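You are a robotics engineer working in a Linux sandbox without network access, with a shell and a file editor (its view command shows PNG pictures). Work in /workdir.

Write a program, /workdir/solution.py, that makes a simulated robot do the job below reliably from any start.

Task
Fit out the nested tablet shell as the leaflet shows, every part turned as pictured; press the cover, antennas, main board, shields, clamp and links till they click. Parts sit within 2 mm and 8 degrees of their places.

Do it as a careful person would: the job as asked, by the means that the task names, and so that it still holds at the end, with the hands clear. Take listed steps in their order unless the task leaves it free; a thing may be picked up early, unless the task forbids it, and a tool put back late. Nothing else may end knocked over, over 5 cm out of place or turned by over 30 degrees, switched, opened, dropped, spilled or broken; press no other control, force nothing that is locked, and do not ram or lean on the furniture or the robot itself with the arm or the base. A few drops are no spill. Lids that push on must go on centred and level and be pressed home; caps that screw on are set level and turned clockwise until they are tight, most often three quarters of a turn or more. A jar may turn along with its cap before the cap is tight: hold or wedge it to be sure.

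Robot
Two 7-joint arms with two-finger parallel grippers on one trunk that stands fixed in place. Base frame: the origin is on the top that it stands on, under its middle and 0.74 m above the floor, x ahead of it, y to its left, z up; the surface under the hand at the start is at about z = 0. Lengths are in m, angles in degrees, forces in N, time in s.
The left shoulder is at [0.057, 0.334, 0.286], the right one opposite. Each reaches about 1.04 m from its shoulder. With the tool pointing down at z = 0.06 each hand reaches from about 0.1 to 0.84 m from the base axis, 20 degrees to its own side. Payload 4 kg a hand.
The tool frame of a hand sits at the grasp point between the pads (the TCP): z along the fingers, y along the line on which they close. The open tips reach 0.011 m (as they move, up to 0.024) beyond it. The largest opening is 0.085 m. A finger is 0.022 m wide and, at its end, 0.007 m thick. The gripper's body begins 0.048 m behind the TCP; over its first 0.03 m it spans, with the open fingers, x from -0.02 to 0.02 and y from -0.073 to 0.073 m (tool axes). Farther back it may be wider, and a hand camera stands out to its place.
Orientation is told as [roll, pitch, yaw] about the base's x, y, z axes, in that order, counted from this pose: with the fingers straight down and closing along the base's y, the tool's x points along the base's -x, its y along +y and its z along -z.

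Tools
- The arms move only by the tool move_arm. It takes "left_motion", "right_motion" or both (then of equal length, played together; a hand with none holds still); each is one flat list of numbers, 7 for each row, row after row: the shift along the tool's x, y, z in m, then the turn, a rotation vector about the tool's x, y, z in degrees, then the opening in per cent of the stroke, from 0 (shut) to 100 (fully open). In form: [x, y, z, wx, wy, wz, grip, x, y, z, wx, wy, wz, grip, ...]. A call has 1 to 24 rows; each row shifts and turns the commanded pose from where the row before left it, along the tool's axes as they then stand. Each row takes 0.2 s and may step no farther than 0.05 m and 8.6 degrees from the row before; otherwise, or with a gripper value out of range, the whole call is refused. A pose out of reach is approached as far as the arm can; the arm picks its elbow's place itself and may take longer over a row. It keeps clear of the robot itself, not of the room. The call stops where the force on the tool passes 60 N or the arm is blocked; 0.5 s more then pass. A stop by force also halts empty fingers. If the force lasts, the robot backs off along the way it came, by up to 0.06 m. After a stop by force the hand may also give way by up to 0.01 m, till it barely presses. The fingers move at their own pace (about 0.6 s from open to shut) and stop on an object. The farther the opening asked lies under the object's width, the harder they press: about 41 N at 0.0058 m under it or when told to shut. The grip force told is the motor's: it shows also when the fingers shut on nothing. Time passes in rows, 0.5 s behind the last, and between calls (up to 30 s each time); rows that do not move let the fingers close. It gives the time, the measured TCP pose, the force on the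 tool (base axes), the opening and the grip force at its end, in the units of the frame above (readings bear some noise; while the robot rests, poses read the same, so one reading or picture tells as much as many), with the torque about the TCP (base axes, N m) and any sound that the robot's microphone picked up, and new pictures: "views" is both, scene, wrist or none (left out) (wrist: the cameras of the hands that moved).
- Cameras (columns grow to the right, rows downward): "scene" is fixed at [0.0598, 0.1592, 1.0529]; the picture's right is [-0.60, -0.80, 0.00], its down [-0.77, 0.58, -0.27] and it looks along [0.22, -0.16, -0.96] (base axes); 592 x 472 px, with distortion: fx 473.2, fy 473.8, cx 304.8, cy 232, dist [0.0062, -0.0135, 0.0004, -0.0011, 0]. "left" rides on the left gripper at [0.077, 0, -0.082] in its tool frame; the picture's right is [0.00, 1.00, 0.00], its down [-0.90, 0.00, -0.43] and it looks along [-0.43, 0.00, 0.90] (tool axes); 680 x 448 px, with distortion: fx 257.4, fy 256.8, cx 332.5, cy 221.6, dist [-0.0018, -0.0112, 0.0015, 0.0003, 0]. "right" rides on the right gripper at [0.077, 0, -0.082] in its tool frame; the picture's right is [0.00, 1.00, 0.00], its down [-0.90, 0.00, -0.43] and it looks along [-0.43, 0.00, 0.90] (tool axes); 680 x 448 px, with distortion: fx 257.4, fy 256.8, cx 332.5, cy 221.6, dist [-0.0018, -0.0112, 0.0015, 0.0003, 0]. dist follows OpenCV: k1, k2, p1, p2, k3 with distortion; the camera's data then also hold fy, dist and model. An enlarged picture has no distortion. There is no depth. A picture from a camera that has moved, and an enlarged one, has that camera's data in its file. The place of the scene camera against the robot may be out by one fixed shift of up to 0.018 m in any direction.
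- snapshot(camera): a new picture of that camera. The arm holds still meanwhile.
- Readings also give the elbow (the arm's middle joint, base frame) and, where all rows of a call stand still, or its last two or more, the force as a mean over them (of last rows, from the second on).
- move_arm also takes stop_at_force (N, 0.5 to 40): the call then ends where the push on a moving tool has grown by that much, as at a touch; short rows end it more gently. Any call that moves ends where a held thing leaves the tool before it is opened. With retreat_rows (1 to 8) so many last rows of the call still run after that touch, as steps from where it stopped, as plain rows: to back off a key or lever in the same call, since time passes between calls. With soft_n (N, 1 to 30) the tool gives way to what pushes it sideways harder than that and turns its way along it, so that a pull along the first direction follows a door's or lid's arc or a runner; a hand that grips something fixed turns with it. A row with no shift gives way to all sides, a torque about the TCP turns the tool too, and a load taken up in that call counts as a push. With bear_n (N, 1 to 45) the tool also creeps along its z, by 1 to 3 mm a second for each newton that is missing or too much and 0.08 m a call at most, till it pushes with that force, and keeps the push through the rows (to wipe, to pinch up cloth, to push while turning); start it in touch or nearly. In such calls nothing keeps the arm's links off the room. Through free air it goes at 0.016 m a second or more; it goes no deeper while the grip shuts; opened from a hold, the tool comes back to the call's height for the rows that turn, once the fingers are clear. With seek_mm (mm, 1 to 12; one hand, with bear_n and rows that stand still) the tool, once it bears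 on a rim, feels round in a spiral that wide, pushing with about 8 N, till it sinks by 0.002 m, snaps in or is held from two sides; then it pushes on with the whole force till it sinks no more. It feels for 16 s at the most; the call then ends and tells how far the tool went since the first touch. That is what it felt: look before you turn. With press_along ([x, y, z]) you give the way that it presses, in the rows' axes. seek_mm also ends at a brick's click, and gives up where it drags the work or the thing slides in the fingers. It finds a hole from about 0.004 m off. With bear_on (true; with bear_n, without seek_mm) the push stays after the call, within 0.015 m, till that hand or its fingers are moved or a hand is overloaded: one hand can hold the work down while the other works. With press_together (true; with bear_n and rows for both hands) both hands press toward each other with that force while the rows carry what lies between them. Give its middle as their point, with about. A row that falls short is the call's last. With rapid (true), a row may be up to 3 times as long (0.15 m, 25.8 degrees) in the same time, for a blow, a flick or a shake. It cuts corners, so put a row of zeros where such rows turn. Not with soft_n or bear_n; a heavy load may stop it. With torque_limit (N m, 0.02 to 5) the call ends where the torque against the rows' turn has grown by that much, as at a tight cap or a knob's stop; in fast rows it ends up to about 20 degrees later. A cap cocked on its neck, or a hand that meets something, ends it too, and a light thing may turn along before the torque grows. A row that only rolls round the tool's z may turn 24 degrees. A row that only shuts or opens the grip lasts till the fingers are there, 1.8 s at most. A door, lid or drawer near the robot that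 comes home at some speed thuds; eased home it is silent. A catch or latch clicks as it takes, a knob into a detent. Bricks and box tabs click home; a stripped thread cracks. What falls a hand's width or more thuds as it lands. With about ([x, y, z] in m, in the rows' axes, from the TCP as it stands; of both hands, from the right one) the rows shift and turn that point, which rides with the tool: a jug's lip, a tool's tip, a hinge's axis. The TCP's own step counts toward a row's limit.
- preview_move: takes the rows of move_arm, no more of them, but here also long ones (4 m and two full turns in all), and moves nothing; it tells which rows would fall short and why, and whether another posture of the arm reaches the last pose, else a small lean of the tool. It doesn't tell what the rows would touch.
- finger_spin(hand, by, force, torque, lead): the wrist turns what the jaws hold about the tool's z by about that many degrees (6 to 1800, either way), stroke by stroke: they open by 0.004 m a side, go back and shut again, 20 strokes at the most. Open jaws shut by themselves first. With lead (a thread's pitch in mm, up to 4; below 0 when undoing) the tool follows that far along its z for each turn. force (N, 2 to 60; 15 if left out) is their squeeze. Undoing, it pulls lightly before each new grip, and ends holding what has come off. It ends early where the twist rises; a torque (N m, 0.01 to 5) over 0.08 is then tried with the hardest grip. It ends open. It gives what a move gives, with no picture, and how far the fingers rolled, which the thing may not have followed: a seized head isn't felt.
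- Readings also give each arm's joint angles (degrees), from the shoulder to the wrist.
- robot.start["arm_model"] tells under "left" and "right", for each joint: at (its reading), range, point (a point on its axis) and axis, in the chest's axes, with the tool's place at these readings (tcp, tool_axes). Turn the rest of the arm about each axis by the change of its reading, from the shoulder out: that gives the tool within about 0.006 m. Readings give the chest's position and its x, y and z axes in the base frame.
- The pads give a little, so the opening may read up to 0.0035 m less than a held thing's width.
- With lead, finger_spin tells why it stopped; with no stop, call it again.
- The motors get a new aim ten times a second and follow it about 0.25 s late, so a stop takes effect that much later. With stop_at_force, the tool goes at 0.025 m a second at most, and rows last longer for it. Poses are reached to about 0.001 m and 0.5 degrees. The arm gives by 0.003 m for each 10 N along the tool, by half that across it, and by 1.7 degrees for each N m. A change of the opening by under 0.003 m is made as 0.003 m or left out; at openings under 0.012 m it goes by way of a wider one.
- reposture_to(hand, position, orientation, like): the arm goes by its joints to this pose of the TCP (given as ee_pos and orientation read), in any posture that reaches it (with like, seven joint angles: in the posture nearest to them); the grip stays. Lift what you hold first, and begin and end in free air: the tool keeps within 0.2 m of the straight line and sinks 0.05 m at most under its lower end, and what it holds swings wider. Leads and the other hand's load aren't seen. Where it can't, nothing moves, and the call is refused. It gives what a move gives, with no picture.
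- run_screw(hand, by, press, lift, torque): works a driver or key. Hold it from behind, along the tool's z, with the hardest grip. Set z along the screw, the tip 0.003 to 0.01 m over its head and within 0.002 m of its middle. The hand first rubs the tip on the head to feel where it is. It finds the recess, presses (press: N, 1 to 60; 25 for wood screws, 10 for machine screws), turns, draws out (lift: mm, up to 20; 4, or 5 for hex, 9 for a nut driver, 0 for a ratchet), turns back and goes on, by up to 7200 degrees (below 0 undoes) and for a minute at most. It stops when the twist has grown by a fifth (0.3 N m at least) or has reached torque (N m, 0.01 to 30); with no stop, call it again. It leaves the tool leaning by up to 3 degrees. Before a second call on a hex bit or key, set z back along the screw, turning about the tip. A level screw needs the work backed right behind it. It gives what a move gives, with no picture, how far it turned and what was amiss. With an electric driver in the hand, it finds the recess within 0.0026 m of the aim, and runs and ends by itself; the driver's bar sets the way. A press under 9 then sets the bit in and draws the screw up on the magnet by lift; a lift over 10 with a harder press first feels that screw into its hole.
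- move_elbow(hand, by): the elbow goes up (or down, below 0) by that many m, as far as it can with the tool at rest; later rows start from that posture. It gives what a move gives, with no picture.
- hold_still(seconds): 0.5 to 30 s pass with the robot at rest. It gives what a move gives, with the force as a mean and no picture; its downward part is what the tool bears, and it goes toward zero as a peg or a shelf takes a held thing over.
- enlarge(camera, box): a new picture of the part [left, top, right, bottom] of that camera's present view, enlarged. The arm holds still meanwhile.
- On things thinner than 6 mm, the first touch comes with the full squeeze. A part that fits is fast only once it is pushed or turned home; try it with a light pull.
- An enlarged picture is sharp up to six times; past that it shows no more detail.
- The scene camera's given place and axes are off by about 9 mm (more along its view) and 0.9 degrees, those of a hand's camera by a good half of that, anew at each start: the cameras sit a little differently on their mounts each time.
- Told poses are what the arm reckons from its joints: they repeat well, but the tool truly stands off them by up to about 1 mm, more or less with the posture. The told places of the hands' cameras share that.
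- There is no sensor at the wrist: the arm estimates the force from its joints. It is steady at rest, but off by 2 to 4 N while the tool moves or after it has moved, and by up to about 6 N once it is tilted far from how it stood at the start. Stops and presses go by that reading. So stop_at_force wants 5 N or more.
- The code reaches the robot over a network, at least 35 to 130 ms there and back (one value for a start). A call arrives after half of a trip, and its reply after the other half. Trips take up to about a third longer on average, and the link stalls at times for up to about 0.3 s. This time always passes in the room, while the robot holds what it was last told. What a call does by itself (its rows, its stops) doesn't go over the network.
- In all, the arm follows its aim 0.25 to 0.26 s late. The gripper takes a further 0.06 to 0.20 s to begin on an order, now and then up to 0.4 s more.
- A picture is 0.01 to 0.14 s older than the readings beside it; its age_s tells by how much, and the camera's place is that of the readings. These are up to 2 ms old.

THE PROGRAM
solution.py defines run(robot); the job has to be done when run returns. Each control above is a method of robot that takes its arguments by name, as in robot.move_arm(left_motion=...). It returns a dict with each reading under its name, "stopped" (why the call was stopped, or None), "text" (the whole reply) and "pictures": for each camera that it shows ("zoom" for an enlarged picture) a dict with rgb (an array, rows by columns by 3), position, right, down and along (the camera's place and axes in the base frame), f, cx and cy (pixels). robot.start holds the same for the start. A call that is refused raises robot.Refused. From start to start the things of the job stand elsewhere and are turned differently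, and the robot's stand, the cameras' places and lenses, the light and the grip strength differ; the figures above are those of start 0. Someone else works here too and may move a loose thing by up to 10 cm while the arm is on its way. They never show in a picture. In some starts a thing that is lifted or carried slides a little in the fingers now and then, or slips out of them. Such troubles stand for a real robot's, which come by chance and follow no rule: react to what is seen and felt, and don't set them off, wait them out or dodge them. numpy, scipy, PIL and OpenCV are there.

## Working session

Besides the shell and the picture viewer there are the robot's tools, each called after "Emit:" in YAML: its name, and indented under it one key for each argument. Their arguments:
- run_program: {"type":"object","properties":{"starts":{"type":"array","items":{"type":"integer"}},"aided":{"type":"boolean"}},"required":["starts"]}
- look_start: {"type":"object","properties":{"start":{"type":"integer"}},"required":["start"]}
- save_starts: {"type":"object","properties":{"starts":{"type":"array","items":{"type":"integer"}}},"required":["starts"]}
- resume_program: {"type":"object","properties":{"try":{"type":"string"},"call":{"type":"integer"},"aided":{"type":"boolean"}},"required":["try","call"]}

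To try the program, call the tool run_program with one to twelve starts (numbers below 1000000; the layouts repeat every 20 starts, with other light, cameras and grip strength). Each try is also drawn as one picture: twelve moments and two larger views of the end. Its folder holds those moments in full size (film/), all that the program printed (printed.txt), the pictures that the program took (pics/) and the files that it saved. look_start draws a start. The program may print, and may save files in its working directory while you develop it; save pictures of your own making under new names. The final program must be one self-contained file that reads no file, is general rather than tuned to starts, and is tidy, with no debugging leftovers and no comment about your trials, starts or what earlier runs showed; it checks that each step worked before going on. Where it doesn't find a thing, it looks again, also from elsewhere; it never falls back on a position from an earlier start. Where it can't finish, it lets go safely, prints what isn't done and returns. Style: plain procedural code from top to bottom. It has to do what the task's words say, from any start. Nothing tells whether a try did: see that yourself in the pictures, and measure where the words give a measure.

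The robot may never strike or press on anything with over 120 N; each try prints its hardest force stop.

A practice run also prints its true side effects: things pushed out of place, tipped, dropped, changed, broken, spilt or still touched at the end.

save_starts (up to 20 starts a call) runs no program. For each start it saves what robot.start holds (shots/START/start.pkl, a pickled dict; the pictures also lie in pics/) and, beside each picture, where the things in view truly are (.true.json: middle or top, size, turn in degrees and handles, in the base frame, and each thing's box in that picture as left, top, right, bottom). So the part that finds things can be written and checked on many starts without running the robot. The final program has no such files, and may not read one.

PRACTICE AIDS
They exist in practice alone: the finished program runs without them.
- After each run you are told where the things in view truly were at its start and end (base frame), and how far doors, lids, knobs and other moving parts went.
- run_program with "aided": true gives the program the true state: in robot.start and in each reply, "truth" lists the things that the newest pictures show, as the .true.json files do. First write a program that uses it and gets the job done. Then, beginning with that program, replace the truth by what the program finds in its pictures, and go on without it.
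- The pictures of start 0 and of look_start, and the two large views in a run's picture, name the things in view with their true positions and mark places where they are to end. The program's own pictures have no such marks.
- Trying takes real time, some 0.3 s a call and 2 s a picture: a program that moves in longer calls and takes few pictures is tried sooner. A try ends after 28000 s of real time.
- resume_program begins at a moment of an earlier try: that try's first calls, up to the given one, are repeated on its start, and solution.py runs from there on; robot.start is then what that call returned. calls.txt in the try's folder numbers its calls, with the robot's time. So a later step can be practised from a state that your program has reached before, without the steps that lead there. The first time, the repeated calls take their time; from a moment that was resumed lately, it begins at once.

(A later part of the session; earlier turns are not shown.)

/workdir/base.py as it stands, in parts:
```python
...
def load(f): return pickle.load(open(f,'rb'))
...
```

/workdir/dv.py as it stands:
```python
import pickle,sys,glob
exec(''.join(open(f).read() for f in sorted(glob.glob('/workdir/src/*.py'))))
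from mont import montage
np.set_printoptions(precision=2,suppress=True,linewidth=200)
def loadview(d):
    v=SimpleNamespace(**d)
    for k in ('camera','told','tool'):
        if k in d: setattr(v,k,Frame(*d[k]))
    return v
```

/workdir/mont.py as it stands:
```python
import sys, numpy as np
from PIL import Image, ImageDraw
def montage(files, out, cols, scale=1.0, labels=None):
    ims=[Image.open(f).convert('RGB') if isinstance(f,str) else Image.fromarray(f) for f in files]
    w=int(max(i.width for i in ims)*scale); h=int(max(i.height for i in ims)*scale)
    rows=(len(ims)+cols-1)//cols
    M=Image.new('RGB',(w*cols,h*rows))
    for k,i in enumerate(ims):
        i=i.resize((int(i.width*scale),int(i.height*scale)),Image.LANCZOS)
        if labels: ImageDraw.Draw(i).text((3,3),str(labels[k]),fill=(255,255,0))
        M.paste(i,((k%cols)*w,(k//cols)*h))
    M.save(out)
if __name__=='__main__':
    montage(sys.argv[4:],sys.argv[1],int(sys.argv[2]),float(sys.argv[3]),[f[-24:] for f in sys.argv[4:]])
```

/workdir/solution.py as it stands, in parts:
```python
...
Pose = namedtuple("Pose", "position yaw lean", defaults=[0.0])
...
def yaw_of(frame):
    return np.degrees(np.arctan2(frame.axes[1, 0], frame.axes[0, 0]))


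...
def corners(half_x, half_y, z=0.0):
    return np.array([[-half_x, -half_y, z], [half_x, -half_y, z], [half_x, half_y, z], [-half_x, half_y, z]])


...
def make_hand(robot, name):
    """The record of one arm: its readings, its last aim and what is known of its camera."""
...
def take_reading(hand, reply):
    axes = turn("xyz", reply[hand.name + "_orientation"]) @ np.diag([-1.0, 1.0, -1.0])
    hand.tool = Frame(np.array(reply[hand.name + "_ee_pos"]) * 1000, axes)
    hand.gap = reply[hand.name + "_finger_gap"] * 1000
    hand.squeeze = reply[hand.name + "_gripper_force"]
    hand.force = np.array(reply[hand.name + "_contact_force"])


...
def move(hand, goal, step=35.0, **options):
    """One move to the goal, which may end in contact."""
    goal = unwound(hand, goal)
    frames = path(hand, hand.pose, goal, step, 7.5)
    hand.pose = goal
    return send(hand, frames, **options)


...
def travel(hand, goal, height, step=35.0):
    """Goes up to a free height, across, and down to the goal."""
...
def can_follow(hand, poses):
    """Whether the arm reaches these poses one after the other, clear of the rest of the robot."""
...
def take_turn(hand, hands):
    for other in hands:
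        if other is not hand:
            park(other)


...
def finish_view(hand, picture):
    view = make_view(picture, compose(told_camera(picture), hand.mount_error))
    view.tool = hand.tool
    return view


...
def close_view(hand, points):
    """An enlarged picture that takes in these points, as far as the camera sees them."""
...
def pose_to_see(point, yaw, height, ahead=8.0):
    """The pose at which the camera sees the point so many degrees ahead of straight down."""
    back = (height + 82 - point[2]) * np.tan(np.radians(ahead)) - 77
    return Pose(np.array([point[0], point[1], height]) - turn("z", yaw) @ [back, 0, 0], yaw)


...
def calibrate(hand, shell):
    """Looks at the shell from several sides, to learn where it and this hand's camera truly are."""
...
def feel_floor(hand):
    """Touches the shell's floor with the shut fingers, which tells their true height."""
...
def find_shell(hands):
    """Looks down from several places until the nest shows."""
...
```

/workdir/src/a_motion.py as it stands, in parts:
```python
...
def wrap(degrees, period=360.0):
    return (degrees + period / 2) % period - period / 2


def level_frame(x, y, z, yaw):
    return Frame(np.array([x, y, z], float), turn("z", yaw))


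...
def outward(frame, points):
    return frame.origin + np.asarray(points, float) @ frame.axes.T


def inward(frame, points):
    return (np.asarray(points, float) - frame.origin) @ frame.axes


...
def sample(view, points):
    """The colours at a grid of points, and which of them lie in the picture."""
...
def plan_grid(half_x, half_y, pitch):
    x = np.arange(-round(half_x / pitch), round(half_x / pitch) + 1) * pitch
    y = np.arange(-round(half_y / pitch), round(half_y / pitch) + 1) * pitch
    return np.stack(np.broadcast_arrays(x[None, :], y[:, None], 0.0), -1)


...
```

View /workdir/v/a.png

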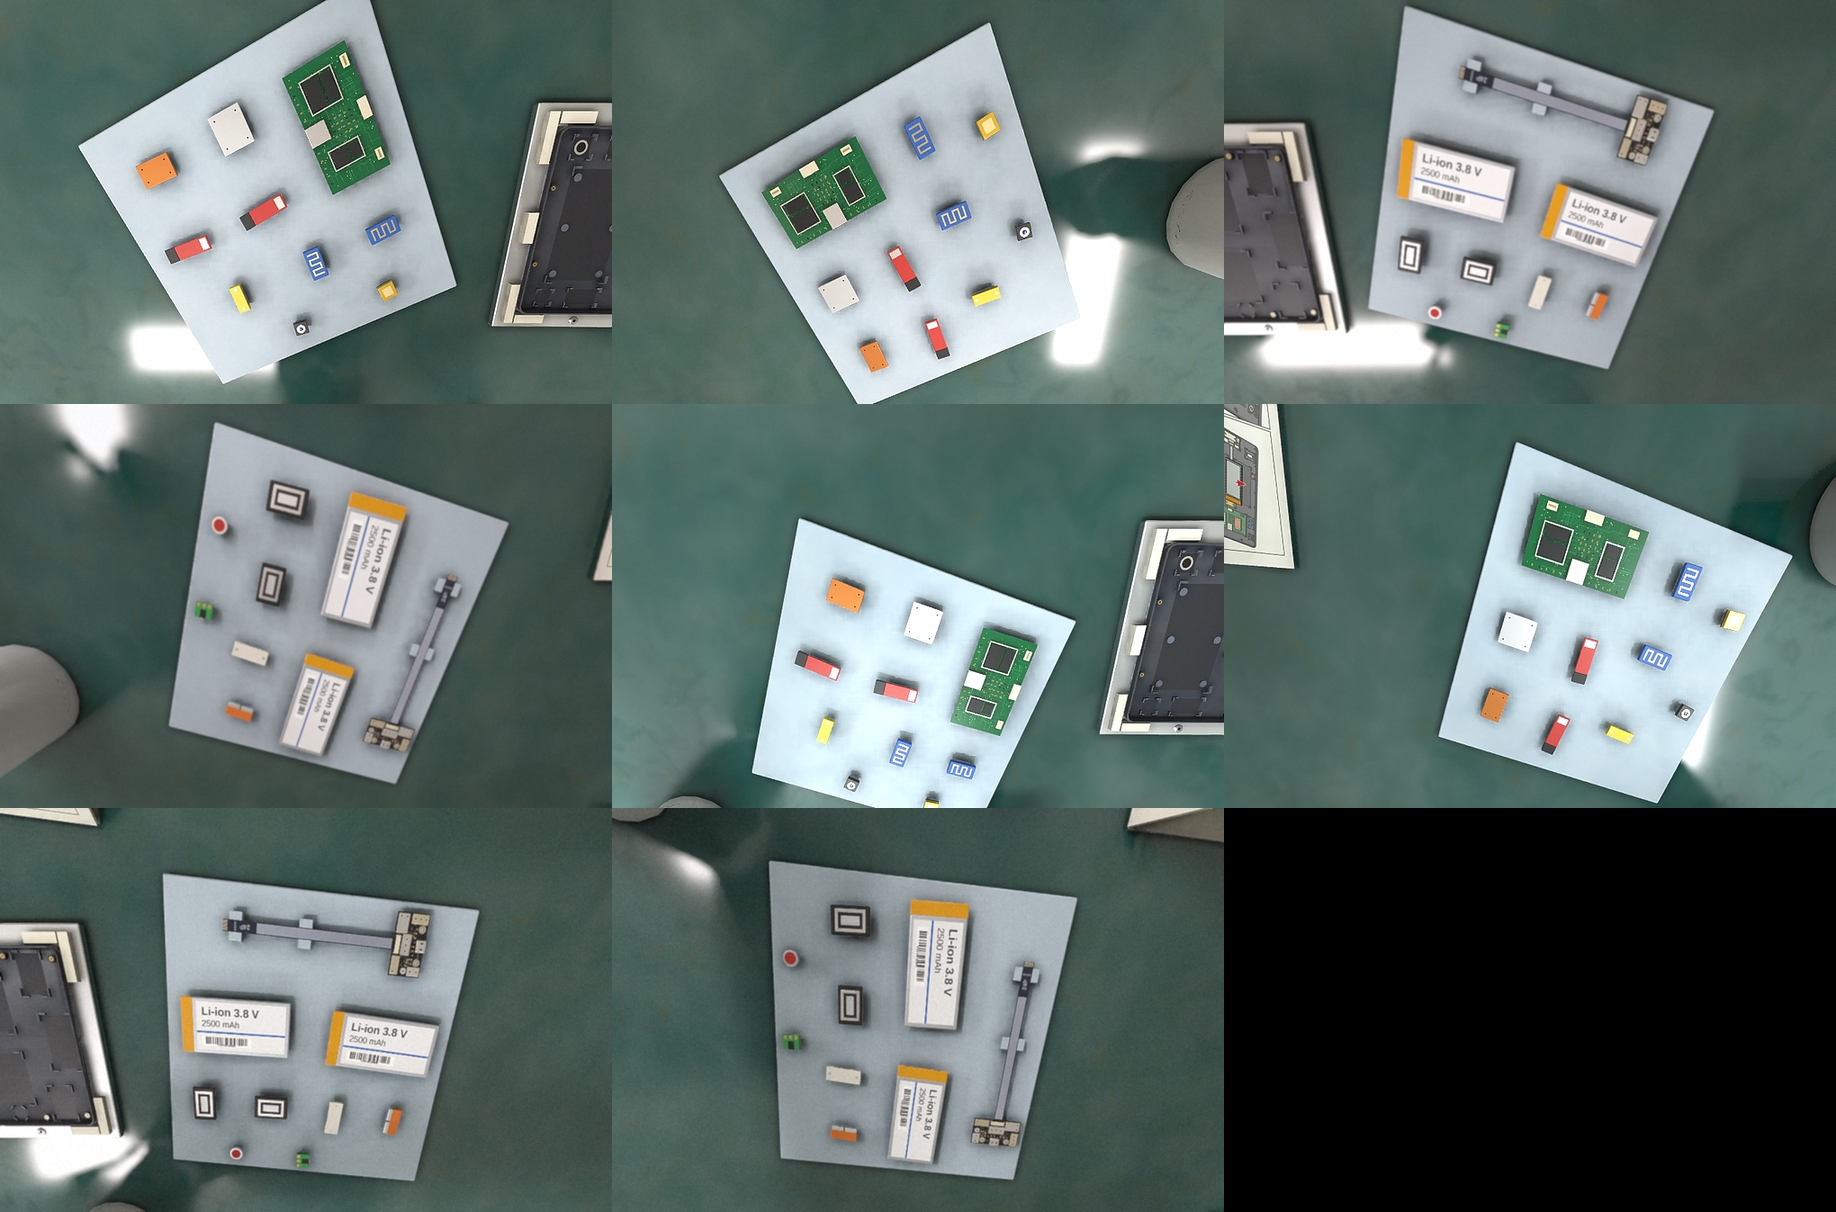

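View /workdir/v/leafs.png

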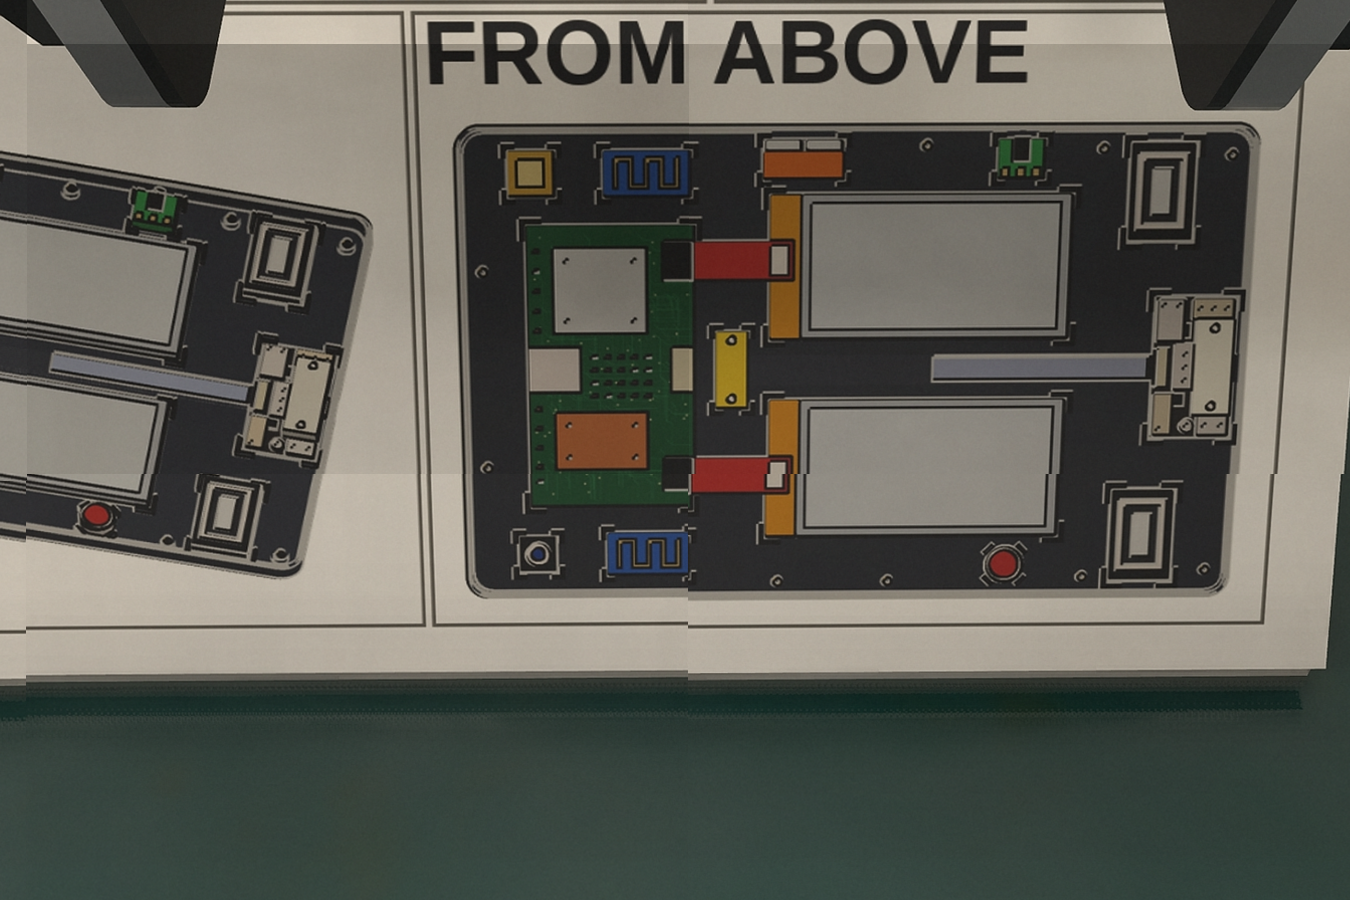

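```bash
cd /workdir && cat > t1.py <<'EOF'
from dv import *
ims=[]
for s in (0,3):
    d=pickle.load(open(f'runs/011_start{s}/data.pkl','rb'))
    h='left'
    mb=[t for t in d[h]['truth'] if t['name']=='main board'][0]
    F=level_frame(mb['centre'][0]*1000,mb['centre'][1]*1000,17,mb['yaw'])
    v=loadview(d[h]['views'][1])
    g=plan_grid(150,150,0.4)[::-1]+[-50,-50,0]
    c,ins=sample(v,outward(F,g))
    im=c.astype(np.uint8).copy()
    for t in d[h]['truth']:
        p=inward(F,np.array(t['centre'])*1000)
        print(t['name'],p,wrap(t['yaw']-mb['yaw']))
        cv2.circle(im,(int((p[0]+200)/0.4),int((100-p[1])/0.4)),3,(255,0,255),-1)
    ims.append(im)
montage(ims,'v/a.png',2,1)
EOF
python3 t1.py
```

```text
kitted charging board [ 610.84 -303.38   -2.  ] 137.0
vibration motor [ 388.64 -354.02   -1.  ] -43.0
headphone jack [ 434.82 -397.75   -1.  ] -131.0
volume key block [ 524.12 -416.32   -1.  ] 43.0
rear camera [ -14.45 -136.29   -1.  ] 4.0
front camera [ -98.95 -132.52   -1.  ] -10.0
battery cell [ 463.09 -267.38   -2.  ] -41.0
speaker box [ 398.44 -299.54   -1.  ] -40.0
battery cell [ 552.77 -353.48   -2.  ] -45.0
speaker box [ 443.31 -339.23   -1.  ] 49.0
port cover [ 483.24 -382.02   -2.  ] -46.0
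ribbon clamp [-134.81  -83.95   -1.  ] -6.0
main board [ 0.  0. -2.] 0.0
large shield [-74.88  33.66  -5.  ] 88.0
small shield [-142.4    35.52   -5.  ] -5.0
antenna [  0.68 -86.77  -1.  ] 1.0
kitted charging board [577.33 283.1   -2.  ] -170.0
vibration motor [484.95  75.6   -1.  ] 10.0
headphone jack [548.67  85.55  -1.  ] -78.0
volume key block [616.75 145.64  -1.  ] 96.0
rear camera [ -14.98 -136.41   -1.  ] 4.0
front camera [ -99.05 -133.47   -1.  ] -10.0
battery cell [460.53 186.15  -2.  ] 12.0
speaker box [447.69 114.85  -1.  ] 13.0
battery cell [582.62 206.6   -2.  ] 8.0
speaker box [506.46 127.54  -1.  ] 102.0
port cover [563.74 134.6   -2.  ] 7.0
ribbon clamp [-134.94  -84.47   -1.  ] -6.0
main board [ 0.  0. -2.] 0.0
large shield [-74.89  32.62  -5.  ] 88.0
small shield [-143.16   34.89   -5.  ] -5.0
antenna [  0.08 -87.36  -1.  ] 1.0
battery link [-81.7  -30.71  -3.  ] 2.0
```

View /workdir/v/a.png

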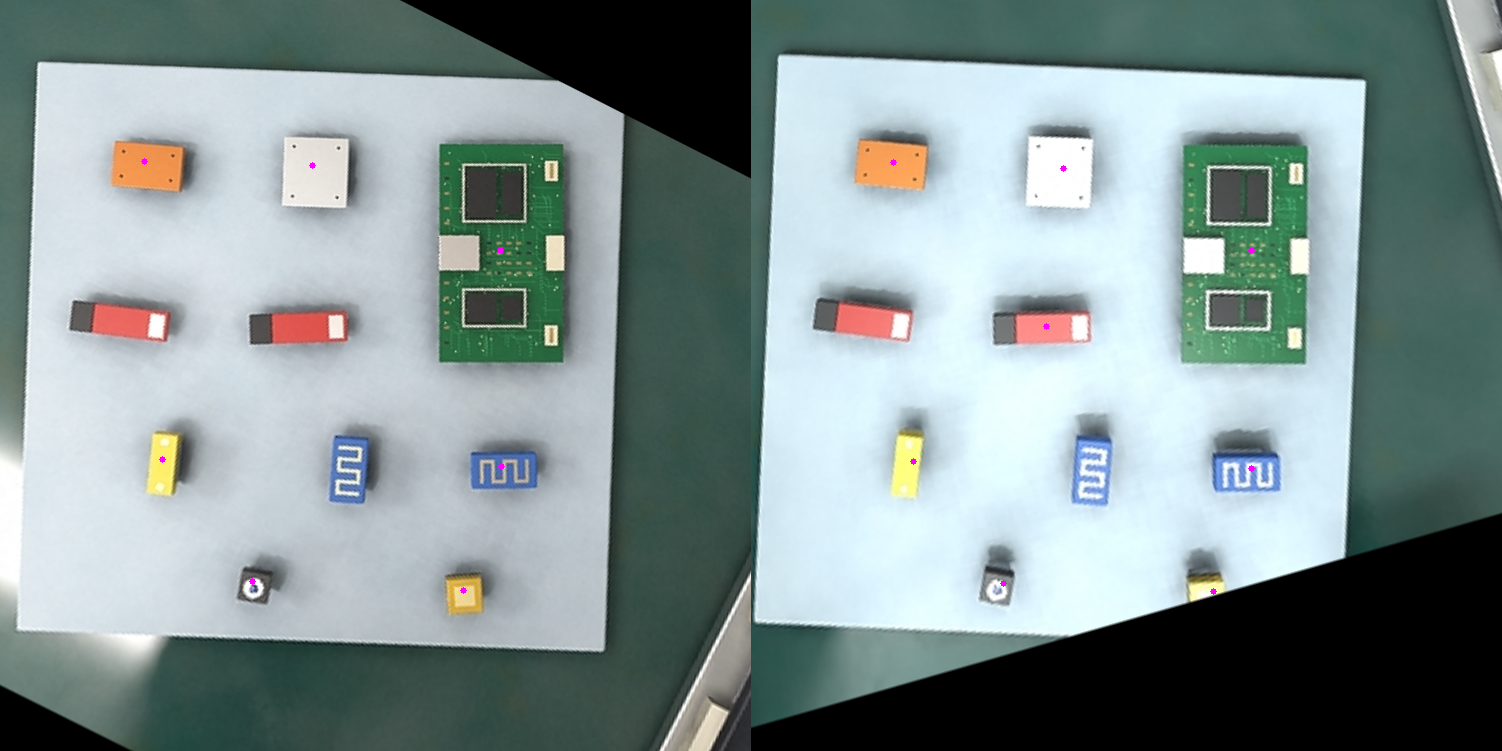

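```bash
cd /workdir && cat > t1.py <<'EOF'
from dv import *
import json
for s in range(20):
    T={}
    for f in glob.glob(f'shots/{s}/**/*.true.json',recursive=True):
        j=json.load(open(f))
        j=j if isinstance(j,list) else j.get('things',j)
        for t in j: T[(t['name'],tuple(t['centre']))]=t
    T=list(T.values())
    o=[]
    for ref,names in (('main board',('rear camera','large shield','ribbon clamp','front camera')),('kitted charging board',('vibration motor','port cover','headphone jack'))):
        mb=[t for t in T if t['name']==ref]
        if not mb: o.append('none'); continue
        mb=mb[0]
        F=level_frame(mb['centre'][0]*1000,mb['centre'][1]*1000,17,mb['yaw'])
        o.append('%s y%d'%(F.origin[:2].astype(int),mb['yaw']))
        for t in T:
            if t['name'] in names: o.append('%s%s%d'%(t['name'][:3],inward(F,np.array(t['centre'])*1000)[:2].round().astype(int),wrap(t['yaw']-mb['yaw'])))
    print(s,*o)
EOF
python3 t1.py
```

```text
0 [394 314] y-63 rea[ -14 -136]4 fro[ -99 -133]-10 rib[-135  -84]-6 lar[-75  34]88 [ 401 -368] y74 vib[128 189]-180 hea[ 64 189]92 por[ 40 145]177
1 [330 351] y-81 rea[ -15 -136]4 fro[ -98 -134]-10 rib[-135  -85]-6 lar[-75  32]88 [ 366 -322] y72 vib[127 188]-180 hea[ 64 189]92 por[ 39 144]177
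2 [412 299] y-98 rea[ -15 -137]4 fro[ -99 -134]-10 rib[-136  -85]-6 lar[-75  32]88 [ 388 -379] y95 vib[130 187]-180 hea[ 66 188]92 por[ 41 143]177
3 [230  22] y-106 rea[ -15 -136]4 fro[ -99 -133]-10 rib[-135  -84]-6 lar[-75  33]88 [ 343 -611] y84 vib[127 188]-180 por[ 39 144]177
4 [318 356] y-102 rea[ -15 -136]4 fro[ -99 -134]-10 rib[-135  -84]-6 lar[-76  33]88 [ 421 -283] y89 vib[128 188]-180 hea[ 64 189]92 por[ 39 145]177
5 [334 245] y-98 rea[ -14 -136]4 fro[ -98 -134]-10 rib[-136  -85]-6 lar[-75  33]88 [ 338 -370] y76 vib[128 189]-180 hea[ 64 189]92 por[ 40 144]177
6 [358 280] y-103 rea[ -15 -136]4 fro[ -98 -134]-10 rib[-134  -84]-6 lar[-75  33]88 [ 397 -349] y116 vib[127 188]-180 hea[ 63 189]92 por[ 40 144]177
7 [405 311] y-81 rea[ -15 -136]4 fro[ -99 -133]-10 rib[-135  -84]-6 lar[-75  32]88 [ 410 -397] y72 vib[128 188]-180 hea[ 65 189]92 por[ 40 145]177
8 [311  10] y-73 rea[ -16 -136]4 fro[ -99 -133]-10 rib[-135  -83]-6 lar[-75  33]88 [ 307 -580] y121 vib[127 188]-180 hea[ 63 188]92 por[ 40 144]177
9 [412 345] y-58 rea[ -14 -136]4 fro[ -98 -134]-10 rib[-135  -86]-6 lar[-76  32]88 [ 425 -386] y80 vib[128 188]-180 hea[ 64 189]92 por[ 40 144]177
10 [363 457] y-78 rea[ -14 -136]4 fro[ -97 -134]-10 rib[-134  -85]-6 lar[-75  32]88 [ 364 -115] y116 vib[127 188]-180 hea[ 63 189]92 por[ 40 144]177
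11 [367 279] y-61 rea[ -14 -136]4 fro[ -97 -135]-10 rib[-134  -85]-6 lar[-75  32]88 [ 422 -361] y95 vib[128 189]-180 hea[ 64 189]92 por[ 40 144]177
12 [359 220] y-93 rea[ -16 -137]4 fro[-100 -133]-10 rib[-136  -83]-6 lar[-75  33]88 [ 374 -376] y98 por[ 40 144]177
13 [385 267] y-87 rea[ -15 -136]4 fro[ -99 -134]-10 rib[-136  -84]-6 lar[-75  32]88 [ 426 -327] y94 vib[127 189]-180 hea[ 63 189]92 por[ 39 145]177
14 [330 252] y-74 rea[ -14 -136]4 fro[ -99 -134]-10 rib[-134  -84]-6 lar[-75  33]88 [ 458 -349] y93 vib[129 188]-180 hea[ 65 188]92 por[ 41 143]177
15 [402 299] y-64 rea[ -14 -137]4 fro[ -98 -133]-10 rib[-135  -85]-6 lar[-75  32]88 [ 401 -379] y78 vib[127 188]-180 hea[ 63 189]92 por[ 39 144]177
16 [307 273] y-102 rea[ -15 -137]4 fro[ -98 -134]-10 rib[-135  -85]-6 lar[-75  32]88 [ 447 -340] y102 vib[127 189]-180 hea[ 63 189]92 por[ 39 144]177
17 [394 362] y-89 rea[ -15 -137]4 fro[ -99 -133]-10 rib[-135  -84]-6 lar[-74  32]88 [ 367 -314] y68 vib[129 187]-180 hea[ 65 189]92 por[ 40 143]177
18 [361 297] y-89 rea[ -16 -136]4 fro[-100 -132]-10 rib[-135  -83]-6 lar[-74  33]88 [ 416 -347] y87 vib[128 188]-180 hea[ 64 189]92 por[ 41 144]177
19 [321 300] y-77 rea[ -15 -136]4 fro[ -99 -133]-10 rib[-136  -85]-6 lar[-75  33]88 [ 378 -379] y100 vib[129 188]-180 hea[ 65 189]92 por[ 40 143]177
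```

```bash
cd /workdir && cat > dev2.py <<'EOF'

import pickle,time
def dump(v): return {**vars(v),'camera':tuple(v.camera),'told':tuple(v.told),'tool':tuple(v.tool)}
def run(robot):
    np.set_printoptions(precision=2,suppress=True,linewidth=200)
    hands=[make_hand(robot,n) for n in ('left','right')]
    t=time.time()
    shell=find_shell(hands); print('nest',shell.origin,yaw_of(shell),time.time()-t)
    out={'close':[]}
    truth={}
    for hand in hands:
        take_turn(hand,hands)
        calibrate(hand,shell); shell=hand.shell
        feel_floor(hand)
        print(hand.name,'shell',shell.origin,yaw_of(shell),'mount',hand.mount_error.origin,Rotation.from_matrix(hand.mount_error.axes).as_rotvec(degrees=True),'tip',hand.tip_error,time.time()-t)
        hand.opening=85
        c=outward(shell,[-310*hand.side,0,0])
        views=[]
        for yaw in (180,90*hand.side):
            pose=pose_to_see(c,yaw,330,0)
            if not can_follow(hand,[pose]): print('cannot',yaw); continue
            travel(hand,pose,200)
            r=robot.snapshot(camera=hand.name)
            for th in r['truth']: truth[(th['name'],tuple(th['centre']))]=th
            views.append(finish_view(hand,r['pictures'][hand.name]))
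            views.append(close_view(hand,c+corners(170,170)))
        out[hand.name]=dict(shell=tuple(shell),truth=list(truth.values()),views=[dump(v) for v in views])
    T=[(t['name'],np.array(t['centre'])*1000,t['yaw'],np.array(t['size'])*1000) for t in truth.values() if t['name'] not in ('battery link','antenna','parts board','ribbon cable','nested back shell')]
    mb=[t for t in T if t[0]=='main board'][0]
    F=level_frame(*mb[1],mb[2])
    T+=[('battery link',outward(F,[-81.7,-30.7,-1]),mb[2]+2,np.array([39,12,4])),('battery link',outward(F,[-153,-27.5,-1]),mb[2]-6,np.array([39,12,4])),
        ('antenna',outward(F,[0.4,-87,1]),mb[2]+1,np.array([26,14,5])),('antenna',outward(F,[-61,-87,1]),mb[2]+88,np.array([26,14,5]))]
    out['parts']=T
    done=set()
    for hand in hands[::-1]+hands[1:]:
        take_turn(hand,hands)
        mine=[i for i,p in enumerate(T) if i not in done and (len(done)>12 or inward(shell,p[1])[0]*hand.side<0)]
        for kind in (0,1):
            for i in mine:
                n,c,yaw,size=T[i]
                opts=[yaw+a for a in (0,90,180,270)]
                want=(150 if kind==0 else 70)*hand.side
                opts.sort(key=lambda y:abs(wrap(y-want)))
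                for y in opts:
                    pose=pose_to_see(c,y,90 if size.max()<50 else 130,3) if kind==0 else Pose(np.array([c[0],c[1],75.0]),y)
                    if can_follow(hand,[pose]):
                        hand.opening=85 if kind==0 else 45
                        travel(hand,pose,75)
                        pts=outward(level_frame(*c,yaw),corners(size[0]/2+10,size[1]/2+10))
                        out['close'].append((i,kind,hand.name,dump(close_view(hand,pts))))
                        done.add(i)
                        break
                else: print('unreachable',n,kind,hand.name)
    print(time.time()-t)
    pickle.dump(out,open('data.pkl','wb'))
EOF
cat src/*.py dev2.py > solution.py
```

```text
(no output)
```

Emit:
run_program:
  starts: [0,1,2,5]
  aided: true

```text
start 0: the program ran to its end; ended at 181 s after 163 calls; force stops 0; side effects: none; picture: runs/012_start0/film.png
truly, at the start (base frame, m): kitted charging board middle [0.401, -0.368, 0.015], turned 74.0 degrees; vibration motor middle [0.255, -0.193, 0.016], turned -106.0 degrees; headphone jack middle [0.237, -0.254, 0.016], turned 166.0 degrees; volume key block middle [0.261, -0.342, 0.016], turned -20.0 degrees; rear camera middle [0.266, 0.265, 0.016], turned -59.0 degrees; front camera middle [0.231, 0.342, 0.016], turned -73.0 degrees; battery cell middle [0.366, -0.22, 0.015], turned -104.0 degrees; speaker box middle [0.308, -0.177, 0.016], turned -103.0 degrees; battery cell middle [0.33, -0.339, 0.015], turned -108.0 degrees; speaker box middle [0.293, -0.235, 0.016], turned -14.0 degrees; port cover middle [0.273, -0.29, 0.015], turned -109.0 degrees; ribbon clamp middle [0.258, 0.396, 0.016], turned -69.0 degrees; main board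 middle [0.394, 0.314, 0.015], turned -63.0 degrees; large shield middle [0.39, 0.396, 0.012], turned 25.0 degrees; small shield middle [0.361, 0.457, 0.012], turned -68.0 degrees; antenna middle [0.317, 0.274, 0.016], turned -62.0 degrees
truly, at the end (base frame, m): kitted charging board middle [0.401, -0.368, 0.015], turned 74.0 degrees; volume key block middle [0.261, -0.342, 0.016], turned -20.0 degrees; rear camera middle [0.266, 0.265, 0.016], turned -59.0 degrees; front camera middle [0.231, 0.342, 0.016], turned -73.0 degrees; battery cell middle [0.366, -0.22, 0.015], turned -104.0 degrees; battery cell middle [0.33, -0.339, 0.015], turned -108.0 degrees; ribbon clamp middle [0.258, 0.396, 0.016], turned -69.0 degrees; main board middle [0.394, 0.314, 0.015], turned -63.0 degrees; large shield middle [0.39, 0.396, 0.012], turned 25.0 degrees; small shield middle [0.361, 0.457, 0.012], turned -68.0 degrees; antenna middle [0.317, 0.274, 0.016], turned -62.0 degrees; battery link middle [0.33, 0.373, 0.014], turned -61.0 degrees; antenna middle [0.289, 0.329, 0.016], turned 23.0 degrees; battery link middle [0.3, 0.439, 0.014], turned -70.0 degrees; parts board middle [0.323, 0.36, 0.007], turned -65.0 degrees; nested back shell middle [0.32, 0.03, 0.017], turned -90.0 degrees
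nest [308.8  29.6  13.5] -89.99999999999999 6.4252235889434814
left shell [318.63  29.03  13.5 ] -89.9952254228438 mount [1.18 4.66 0.77] [-0.55 -0.14 -0.2 ] tip 0.0 24.202682495117188
right shell [320.37  30.51  13.5 ] -89.54341956266245 mount [-5.1  -6.46  5.64] [ 0.35 -0.12 -0.14] tip -0.10000000000000142 51.20714211463928
unreachable headphone jack 1 right
unreachable volume key block 1 right
unreachable port cover 1 right
unreachable front camera 0 left
unreachable ribbon clamp 0 left
unreachable rear camera 1 left
unreachable front camera 1 left
unreachable ribbon clamp 1 left
unreachable antenna 1 left
unreachable ribbon clamp 0 right
unreachable front camera 1 right
unreachable ribbon clamp 1 right
147.06454348564148

start 1: the program crashed; ended at 5 s after 1 calls; force stops 0; side effects: none; picture: runs/012_start1/film.png
truly, at the start (base frame, m): kitted charging board middle [0.366, -0.322, 0.015], turned 72.0 degrees; vibration motor middle [0.226, -0.143, 0.016], turned -108.0 degrees; headphone jack middle [0.206, -0.203, 0.016], turned 164.0 degrees; volume key block middle [0.227, -0.292, 0.016], turned -22.0 degrees; rear camera middle [0.193, 0.344, 0.016], turned -77.0 degrees; front camera middle [0.182, 0.427, 0.016], turned -91.0 degrees; battery cell middle [0.336, -0.174, 0.015], turned -106.0 degrees; speaker box middle [0.279, -0.128, 0.016], turned -105.0 degrees; battery cell middle [0.296, -0.291, 0.015], turned -110.0 degrees; speaker box middle [0.263, -0.186, 0.016], turned -16.0 degrees; port cover middle [0.241, -0.24, 0.015], turned -111.0 degrees; ribbon clamp middle [0.225, 0.471, 0.016], turned -87.0 degrees; main board middle [0.33, 0.351, 0.015], turned -81.0 degrees; large shield middle [0.35, 0.43, 0.012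], turned 7.0 degrees; small shield middle [0.342, 0.497, 0.012], turned -86.0 degrees; antenna middle [0.244, 0.336, 0.016], turned -80.0 degrees
truly, at the end (base frame, m): kitted charging board middle [0.366, -0.322, 0.015], turned 72.0 degrees; vibration motor middle [0.226, -0.143, 0.016], turned -108.0 degrees; headphone jack middle [0.206, -0.203, 0.016], turned 164.0 degrees; volume key block middle [0.227, -0.292, 0.016], turned -22.0 degrees; rear camera middle [0.193, 0.344, 0.016], turned -77.0 degrees; front camera middle [0.182, 0.427, 0.016], turned -91.0 degrees; battery cell middle [0.336, -0.174, 0.015], turned -106.0 degrees; speaker box middle [0.279, -0.128, 0.016], turned -105.0 degrees; battery cell middle [0.296, -0.291, 0.015], turned -110.0 degrees; speaker box middle [0.263, -0.186, 0.016], turned -16.0 degrees; port cover middle [0.241, -0.24, 0.015], turned -111.0 degrees; ribbon clamp middle [0.225, 0.471, 0.016], turned -87.0 degrees; main board middle [0.33, 0.351, 0.015], turned -81.0 degrees; large shield middle [0.35, 0.43, 0.012], turned 7.0 degrees; small shield middle [0.342, 0.497, 0.012], turned -86.0 degrees; antenna middle [0.244, 0.336, 0.016], turned -80.0 degrees
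Traceback (most recent call last):
  File "solution.py", line 467, in run
    shell=find_shell(hands); print('nest',shell.origin,yaw_of(shell),time.time()-t)
  File "solution.py", line 450, in find_shell
    take_turn(hand, hands)
    ~~~~~~~~~^^^^^^^^^^^^^
  File "solution.py", line 252, in take_turn
    park(other)
    ~~~~^^^^^^^
  File "solution.py", line 245, in park
    travel(hand, Pose(position, hand.side * 150.0), 150.0)
    ~~~~~~^^^^^^^^^^^^^^^^^^^^^^^^^^^^^^^^^^^^^^^^^^^^^^^^
  File "solution.py", line 215, in travel
    go(hand, at_height(goal, max(height, goal.position[2])), step)
    ~~^^^^^^^^^^^^^^^^^^^^^^^^^^^^^^^^^^^^^^^^^^^^^^^^^^^^^^^^^^^^
  File "solution.py", line 201, in go
    raise Trouble(f"the {hand.name} hand stopped {miss:.0f} mm short of its goal")
<run_path>.Trouble: the right hand stopped 13 mm short of its goal

start 2: the program ran to its end; ended at 140 s after 150 calls; force stops 0; side effects: none; picture: runs/012_start2/film.png
truly, at the start (base frame, m): kitted charging board middle [0.388, -0.379, 0.015], turned 95.0 degrees; vibration motor middle [0.19, -0.266, 0.016], turned -85.0 degrees; headphone jack middle [0.195, -0.33, 0.016], turned -173.0 degrees; volume key block middle [0.248, -0.404, 0.016], turned 1.0 degrees; rear camera middle [0.278, 0.333, 0.016], turned -94.0 degrees; front camera middle [0.293, 0.416, 0.016], turned -108.0 degrees; battery cell middle [0.304, -0.253, 0.015], turned -83.0 degrees; speaker box middle [0.234, -0.233, 0.016], turned -82.0 degrees; battery cell middle [0.312, -0.377, 0.015], turned -87.0 degrees; speaker box middle [0.241, -0.292, 0.016], turned 7.0 degrees; port cover middle [0.242, -0.351, 0.015], turned -88.0 degrees; ribbon clamp middle [0.347, 0.445, 0.016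], turned -104.0 degrees; main board middle [0.412, 0.299, 0.015], turned -98.0 degrees; large shield middle [0.454, 0.369, 0.012], turned -10.0 degrees; small shield middle [0.467, 0.436, 0.012], turned -103.0 degrees; antenna middle [0.325, 0.311, 0.016], turned -97.0 degrees
truly, at the end (base frame, m): kitted charging board middle [0.388, -0.379, 0.015], turned 95.0 degrees; vibration motor middle [0.19, -0.266, 0.016], turned -85.0 degrees; headphone jack middle [0.195, -0.33, 0.016], turned -173.0 degrees; volume key block middle [0.248, -0.404, 0.016], turned 1.0 degrees; rear camera middle [0.278, 0.333, 0.016], turned -94.0 degrees; front camera middle [0.293, 0.416, 0.016], turned -108.0 degrees; battery cell middle [0.304, -0.253, 0.015], turned -83.0 degrees; speaker box middle [0.234, -0.233, 0.016], turned -82.0 degrees; battery cell middle [0.312, -0.377, 0.015], turned -87.0 degrees; speaker box middle [0.241, -0.292, 0.016], turned 7.0 degrees; port cover middle [0.242, -0.351, 0.015], turned -88.0 degrees; ribbon clamp middle [0.347, 0.445, 0.016], turned -104.0 degrees; main board middle [0.412, 0.299, 0.015], turned -98.0 degrees; large shield middle [0.454, 0.369, 0.012], turned -10.0 degrees; small shield middle [0.467, 0.436, 0.012], turned -103.0 degrees; antenna middle [0.325, 0.311, 0.016], turned -97.0 degrees
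nest [316.9  29.7  13.5] -89.99999999999999 6.394518136978149
left shell [320.11  31.34  13.5 ] -90.39420831410385 mount [3.24 1.47 4.51] [ 0.02 -0.12 -0.06] tip -0.19999999999999574 24.75736379623413
right shell [319.64  29.23  13.5 ] -90.00521773436226 mount [-4.17 -1.85  4.85] [-0.25 -0.11 -0.06] tip 0.10000000000000853 51.47747755050659
unreachable vibration motor 0 right
unreachable headphone jack 0 right
unreachable speaker box 0 right
unreachable port cover 0 right
unreachable vibration motor 1 right
unreachable headphone jack 1 right
unreachable volume key block 1 right
unreachable speaker box 1 right
unreachable speaker box 1 right
unreachable port cover 1 right
unreachable rear camera 1 left
unreachable vibration motor 0 right
unreachable headphone jack 0 right
unreachable speaker box 0 right
unreachable port cover 0 right
unreachable vibration motor 1 right
unreachable headphone jack 1 right
unreachable speaker box 1 right
unreachable port cover 1 right
116.05537962913513

start 5: the program ran to its end; ended at 126 s after 126 calls; force stops 0; side effects: none; picture: runs/012_start5/film.png
truly, at the start (base frame, m): kitted charging board middle [0.338, -0.37, 0.015], turned 76.0 degrees; vibration motor middle [0.186, -0.2, 0.016], turned -104.0 degrees; headphone jack middle [0.17, -0.262, 0.016], turned 168.0 degrees; volume key block middle [0.197, -0.349, 0.016], turned -18.0 degrees; rear camera middle [0.201, 0.278, 0.016], turned -94.0 degrees; front camera middle [0.215, 0.361, 0.016], turned -108.0 degrees; battery cell middle [0.298, -0.224, 0.015], turned -102.0 degrees; speaker box middle [0.238, -0.182, 0.016], turned -101.0 degrees; battery cell middle [0.266, -0.344, 0.015], turned -106.0 degrees; speaker box middle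 [0.225, -0.241, 0.016], turned -12.0 degrees; port cover middle [0.208, -0.296, 0.015], turned -107.0 degrees; ribbon clamp middle [0.269, 0.391, 0.016], turned -104.0 degrees; main board middle [0.334, 0.245, 0.015], turned -98.0 degrees; large shield middle [0.377, 0.315, 0.012], turned -10.0 degrees; small shield middle [0.388, 0.382, 0.012], turned -103.0 degrees; antenna middle [0.248, 0.256, 0.016], turned -97.0 degrees
truly, at the end (base frame, m): kitted charging board middle [0.338, -0.37, 0.015], turned 76.0 degrees; vibration motor middle [0.186, -0.2, 0.016], turned -104.0 degrees; headphone jack middle [0.17, -0.262, 0.016], turned 168.0 degrees; volume key block middle [0.197, -0.349, 0.016], turned -18.0 degrees; rear camera middle [0.201, 0.278, 0.016], turned -94.0 degrees; front camera middle [0.215, 0.361, 0.016], turned -108.0 degrees; battery cell middle [0.298, -0.224, 0.015], turned -102.0 degrees; speaker box middle [0.238, -0.182, 0.016], turned -101.0 degrees; battery cell middle [0.266, -0.344, 0.015], turned -106.0 degrees; speaker box middle [0.225, -0.241, 0.016], turned -12.0 degrees; port cover middle [0.208, -0.296, 0.015], turned -107.0 degrees; ribbon clamp middle [0.269, 0.391, 0.016], turned -104.0 degrees; main board middle [0.334, 0.245, 0.015], turned -98.0 degrees; large shield middle [0.377, 0.315, 0.012], turned -10.0 degrees; small shield middle [0.388, 0.382, 0.012], turned -103.0 degrees; antenna middle [0.248, 0.256, 0.016], turned -97.0 degrees
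nest [320.1  27.8  13.5] -89.99999999999999 6.33664345741272
left shell [321.87  32.12  13.5 ] -89.59958370610047 mount [2.47 2.52 2.76] [-0.04  0.23  0.12] tip 0.7000000000000028 24.911052227020264
right shell [319.45  29.68  13.5 ] -90.45044403146532 mount [-2.69 -1.86 -2.95] [0.57 0.1  0.11] tip 0.0 50.676135301589966
unreachable vibration motor 0 right
unreachable headphone jack 0 right
unreachable volume key block 0 right
unreachable port cover 0 right
unreachable vibration motor 1 right
unreachable headphone jack 1 right
unreachable volume key block 1 right
unreachable speaker box 1 right
unreachable battery cell 1 right
unreachable speaker box 1 right
unreachable port cover 1 right
unreachable rear camera 0 left
unreachable front camera 0 left
unreachable antenna 0 left
unreachable rear camera 1 left
unreachable front camera 1 left
unreachable ribbon clamp 1 left
unreachable antenna 1 left
unreachable antenna 1 left
unreachable vibration motor 0 right
unreachable headphone jack 0 right
unreachable volume key block 0 right
unreachable port cover 0 right
unreachable vibration motor 1 right
unreachable headphone jack 1 right
unreachable volume key block 1 right
unreachable port cover 1 right
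106.44743204116821
```

```bash
cd /workdir && cat runs/012_start1/calls.txt | cut -c1-1500; python3 - <<'EOF'
import pickle,numpy as np
np.set_printoptions(precision=3,suppress=True,linewidth=200)
for s in range(20):
    d=pickle.load(open(f'shots/{s}/start.pkl','rb'))
    print(s,[ (np.array(d[h+'_ee_pos']),d[h+'_orientation'][2],d[h+'_joint angles']) for h in ('left','right')], d['chest position'])
print(d['arm_model'])
EOF
```

```text
1 4.8 s move_arm
0 [(array([0.473, 0.267, 0.305]), 0.1, [-33.4, 28.2, -65.6, 87.0, 25.8, 81.3, 146.4]), (array([ 0.445, -0.117,  0.294]), 0.0, [4.8, 22.6, -35.2, 85.2, 13.1, 76.4, 139.0])] [0.0002, -0.0, 0.2858]
1 [(array([0.449, 0.438, 0.27 ]), 0.1, [26.9, 21.0, 58.7, 97.3, -18.7, 72.2, -144.2]), (array([ 0.457, -0.054,  0.265]), 0.1, [21.8, 27.3, -20.5, 80.5, 9.6, 73.9, 137.2])] [-0.0, -0.0, 0.2858]
2 [(array([0.405, 0.22 , 0.33 ]), 0.0, [-5.6, 9.0, -27.3, 93.7, 4.3, 78.3, 157.7]), (array([ 0.446, -0.112,  0.332]), 0.0, [10.3, 20.7, -28.1, 79.0, 9.6, 82.7, 141.9])] [-0.0001, 0.0, 0.2858]
3 [(array([ 0.54 , -0.054,  0.287]), -0.1, [35.2, 46.3, -10.1, 40.9, 7.5, 93.5, 138.3]), (array([ 0.412, -0.629,  0.322]), 0.0, [-25.8, 21.5, 22.3, 78.1, -8.1, 82.0, -132.1])] [0.0, -0.0, 0.2858]
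4 [(array([0.435, 0.468, 0.287]), 0.1, [5.4, 14.8, 33.2, 95.2, -8.4, 72.6, -150.6]), (array([0.376, 0.01 , 0.325]), 0.0, [46.7, 21.3, -0.2, 76.5, 0.0, 82.1, 133.0])] [0.0, -0.0001, 0.2859]
5 [(array([0.398, 0.232, 0.348]), 0.2, [-42.8, 21.5, -82.0, 91.6, 21.6, 85.4, 139.5]), (array([ 0.432, -0.157,  0.274]), 0.0, [-5.9, 21.0, -42.6, 92.9, 14.8, 71.9, 140.5])] [0.0002, 0.0001, 0.286]
6 [(array([0.385, 0.252, 0.329]), 0.1, [-6.6, 4.6, -21.6, 98.0, 1.8, 77.7, 164.6]), (array([ 0.368, -0.078,  0.33 ]), 0.0, [26.3, 13.0, -16.5, 88.0, 3.8, 79.4, 137.0])] [0.0001, -0.0001, 0.2859]
7 [(array([0.401, 0.227, 0.342]), 0.2, [-41.4, 25.2, -85.1, 91.8, 25.1, 86.2, 134.9]), (array([ 0.442, -0.128,  0.272]), 0.1, [2.4, 22.9, -36.6, 89.5, 14.1, 72.3, 138.9])] [0.0001, 0.0, 0.2857]
8 [(array([ 0.452, -0.086,  0.263]), 0.1, [51.8, 38.2, 10.8, 60.0, -6.7, 82.3, 137.6]), (array([ 0.065, -0.801,  0.276]), 0.1, [-86.6, 23.5, 4.5, 82.5, -1.9, 74.0, -88.6])] [-0.0, 0.0001, 0.2858]
9 [(array([0.409, 0.211, 0.302]), -0.1, [-6.5, 11.3, -30.5, 96.7, 6.0, 73.5, 154.9]), (array([ 0.441, -0.13 ,  0.248]), 0.0, [1.9, 24.0, -36.9, 92.7, 15.2, 68.4, 137.9])] [0.0001, -0.0001, 0.2857]
10 [(array([0.426, 0.46 , 0.254]), 0.0, [16.3, 17.0, 46.9, 101.7, -13.4, 67.1, -145.4]), (array([0.376, 0.001, 0.284]), 0.0, [46.1, 21.6, -0.1, 83.8, 0.0, 74.6, 133.8])] [-0.0001, 0.0, 0.2859]
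11 [(array([0.407, 0.212, 0.303]), 0.0, [-33.0, 21.6, -70.6, 96.0, 20.7, 77.3, 139.0]), (array([ 0.498, -0.218,  0.269]), 0.1, [-19.9, 31.3, -55.4, 85.8, 26.1, 76.7, 142.4])] [-0.0, 0.0, 0.286]
12 [(array([0.501, 0.21 , 0.274]), 0.1, [-17.5, 31.1, -53.4, 84.0, 25.1, 77.5, 142.6]), (array([ 0.498, -0.218,  0.291]), 0.1, [-18.9, 29.5, -53.8, 82.7, 23.9, 79.7, 144.5])] [-0.0001, -0.0001, 0.2858]
13 [(array([0.476, 0.262, 0.244]), 0.0, [-15.8, 22.7, -35.1, 94.7, 14.0, 67.0, 157.3]), (array([ 0.439, -0.139,  0.324]), 0.0, [-0.5, 19.9, -38.8, 83.6, 12.5, 80.7, 141.4])] [-0.0001, 0.0001, 0.2857]
14 [(array([0.491, 0.232, 0.255]), 0.1, [-17.6, 27.6, -46.0, 89.4, 20.5, 71.7, 148.3]), (array([ 0.438, -0.137,  0.32 ]), 0.1, [1.9, 19.6, -35.5, 84.1, 11.4, 80.0, 142.3])] [0.0001, 0.0, 0.2857]
15 [(array([0.497, 0.323, 0.287]), 0.1, [-29.1, 24.9, -45.0, 86.3, 17.8, 76.2, 162.5]), (array([ 0.437, -0.142,  0.317]), 0.1, [1.1, 19.0, -35.2, 85.4, 11.0, 79.1, 143.2])] [-0.0002, 0.0001, 0.286]
16 [(array([0.387, 0.248, 0.31 ]), 0.1, [-5.6, 5.7, -21.5, 100.5, 2.2, 74.2, 163.6]), (array([ 0.45 , -0.094,  0.272]), 0.0, [12.1, 24.5, -28.4, 85.2, 11.9, 73.4, 138.3])] [-0.0001, 0.0, 0.2857]
17 [(array([0.491, 0.465, 0.326]), -0.1, [16.8, 24.6, 53.5, 80.4, -19.5, 84.7, -144.0]), (array([ 0.455, -0.063,  0.261]), 0.0, [19.9, 27.0, -21.9, 82.0, 10.1, 73.1, 137.3])] [-0.0001, -0.0001, 0.2858]
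18 [(array([0.445, 0.312, 0.337]), -0.1, [-47.6, 26.3, -76.4, 87.9, 25.6, 85.9, 150.9]), (array([ 0.452, -0.086,  0.308]), 0.0, [17.1, 23.0, -22.4, 79.1, 8.7, 79.5, 140.6])] [-0.0002, -0.0001, 0.2859]
19 [(array([0.465, 0.281, 0.291]), 0.1, [-37.3, 28.5, -67.8, 90.8, 26.9, 78.8, 146.5]), (array([ 0.432, -0.159,  0.278]), 0.1, [-3.7, 19.7, -38.8, 92.7, 12.9, 72.0, 142.7])] [-0.0001, 0.0001, 0.2858]
{'left': {'at': [-37.29, 28.55, -67.82, 90.78, 26.87, 78.84, 146.54], 'range': [[-175.0, 175.0], [-126.0, 126.0], [-175.0, 175.0], [2.0, 145.0], [-175.0, 175.0], [-117.0, 117.0], [-175.0, 175.0]], 'point': [[0.06, 0.33, -0.1283], [0.0567, 0.3343, 0.0], [0.1329, 0.4003, 0.1848], [0.2102, 0.4561, 0.3725], [0.3784, 0.3386, 0.3352], [0.4651, 0.2812, 0.3148], [0.4652, 0.2811, 0.1474]], 'axis': [[0.0, 0.0, -1.0], [-0.6058, 0.7956, 0.0], [0.3802, 0.2895, 0.8784], [0.4185, 0.7931, -0.4425], [0.8196, -0.5397, -0.1923], [0.5502, 0.8351, 0.0011], [0.0016, 0.0002, -1.0]], 'slides': [False, False, False, False, False, False, False], 'tcp': [0.4655, 0.2812, 0.0053], 'tool_axes': [[-1.0, -0.0013, -0.0016], [-0.0013, 1.0, 0.0002], [0.0016, 0.0002, -1.0]]}, 'right': {'at': [-3.74, 19.73, -38.77, 92.72, 12.86, 72.0, 142.69], 'range': [[-175.0, 175.0], [-126.0, 126.0], [-175.0, 175.0], [2.0, 145.0], [-175.0, 175.0], [-117.0, 117.0], [-175.0, 175.0]], 'point': [[0.06, -0.33, -0.1283], [0.0596, -0.3354, 0.0], [0.1301, -0.3464, 0.1981], [0.1976, -0.3458, 0.3974], [0.3518, -0.2202, 0.3347], [0.4318, -0.1589, 0.3021], [0.4319, -0.1587, 0.1347]], 'axis': [[0.0, 0.0, 1.0], [0.0652, 0.9979, 0.0], [-0.3369, 0.022, -0.9413], [-0.5373, 0.8165, 0.2114], [-0.7563, -0.5774, 0.3075], [-0.6069, 0.7948, -0.0004], [-0.0014, -0.0006, 1.0]], 'slides': [False, False, False, False, False, False, False], 'tcp': [0.4321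, -0.1586, -0.0074], 'tool_axes': [[-1.0, -0.001, -0.0014], [-0.001, 1.0, 0.0006], [0.0014, 0.0006, -1.0]]}}
```

```bash
cd /workdir && cat > dev3.py <<'EOF'

def run(robot):
    np.set_printoptions(precision=2,suppress=True,linewidth=200)
    hands=[make_hand(robot,n) for n in ('left','right')]
    hand=hands[1]
    position = np.array([hand.shoulder[0] + 170, hand.shoulder[1] + hand.side * 260, 300.0])
    goal=Pose(position, hand.side * 150.0)
    r=move(hand,goal); print(r['text']); print(r['stopped'], hand.aim, hand.pose)
    r=robot.hold_still(seconds=0.5); print(r['text'])
    take_reading(hand,r)
    r=move(hand,goal); print(r['text'])
    r=move(hand,Pose(np.array([200,-300,40.]),180)); print(r['text']); print(r['stopped'])
    r=robot.move_arm(right_motion=[0,0,0,0,0,0,100],views='none'); print(r['text'])
    r=robot.move_arm(right_motion=[0,0,-0.02,0,0,0,100],views='none'); print(r['text'])
EOF
cat src/*.py dev3.py > solution.py
```

```text
(no output)
```

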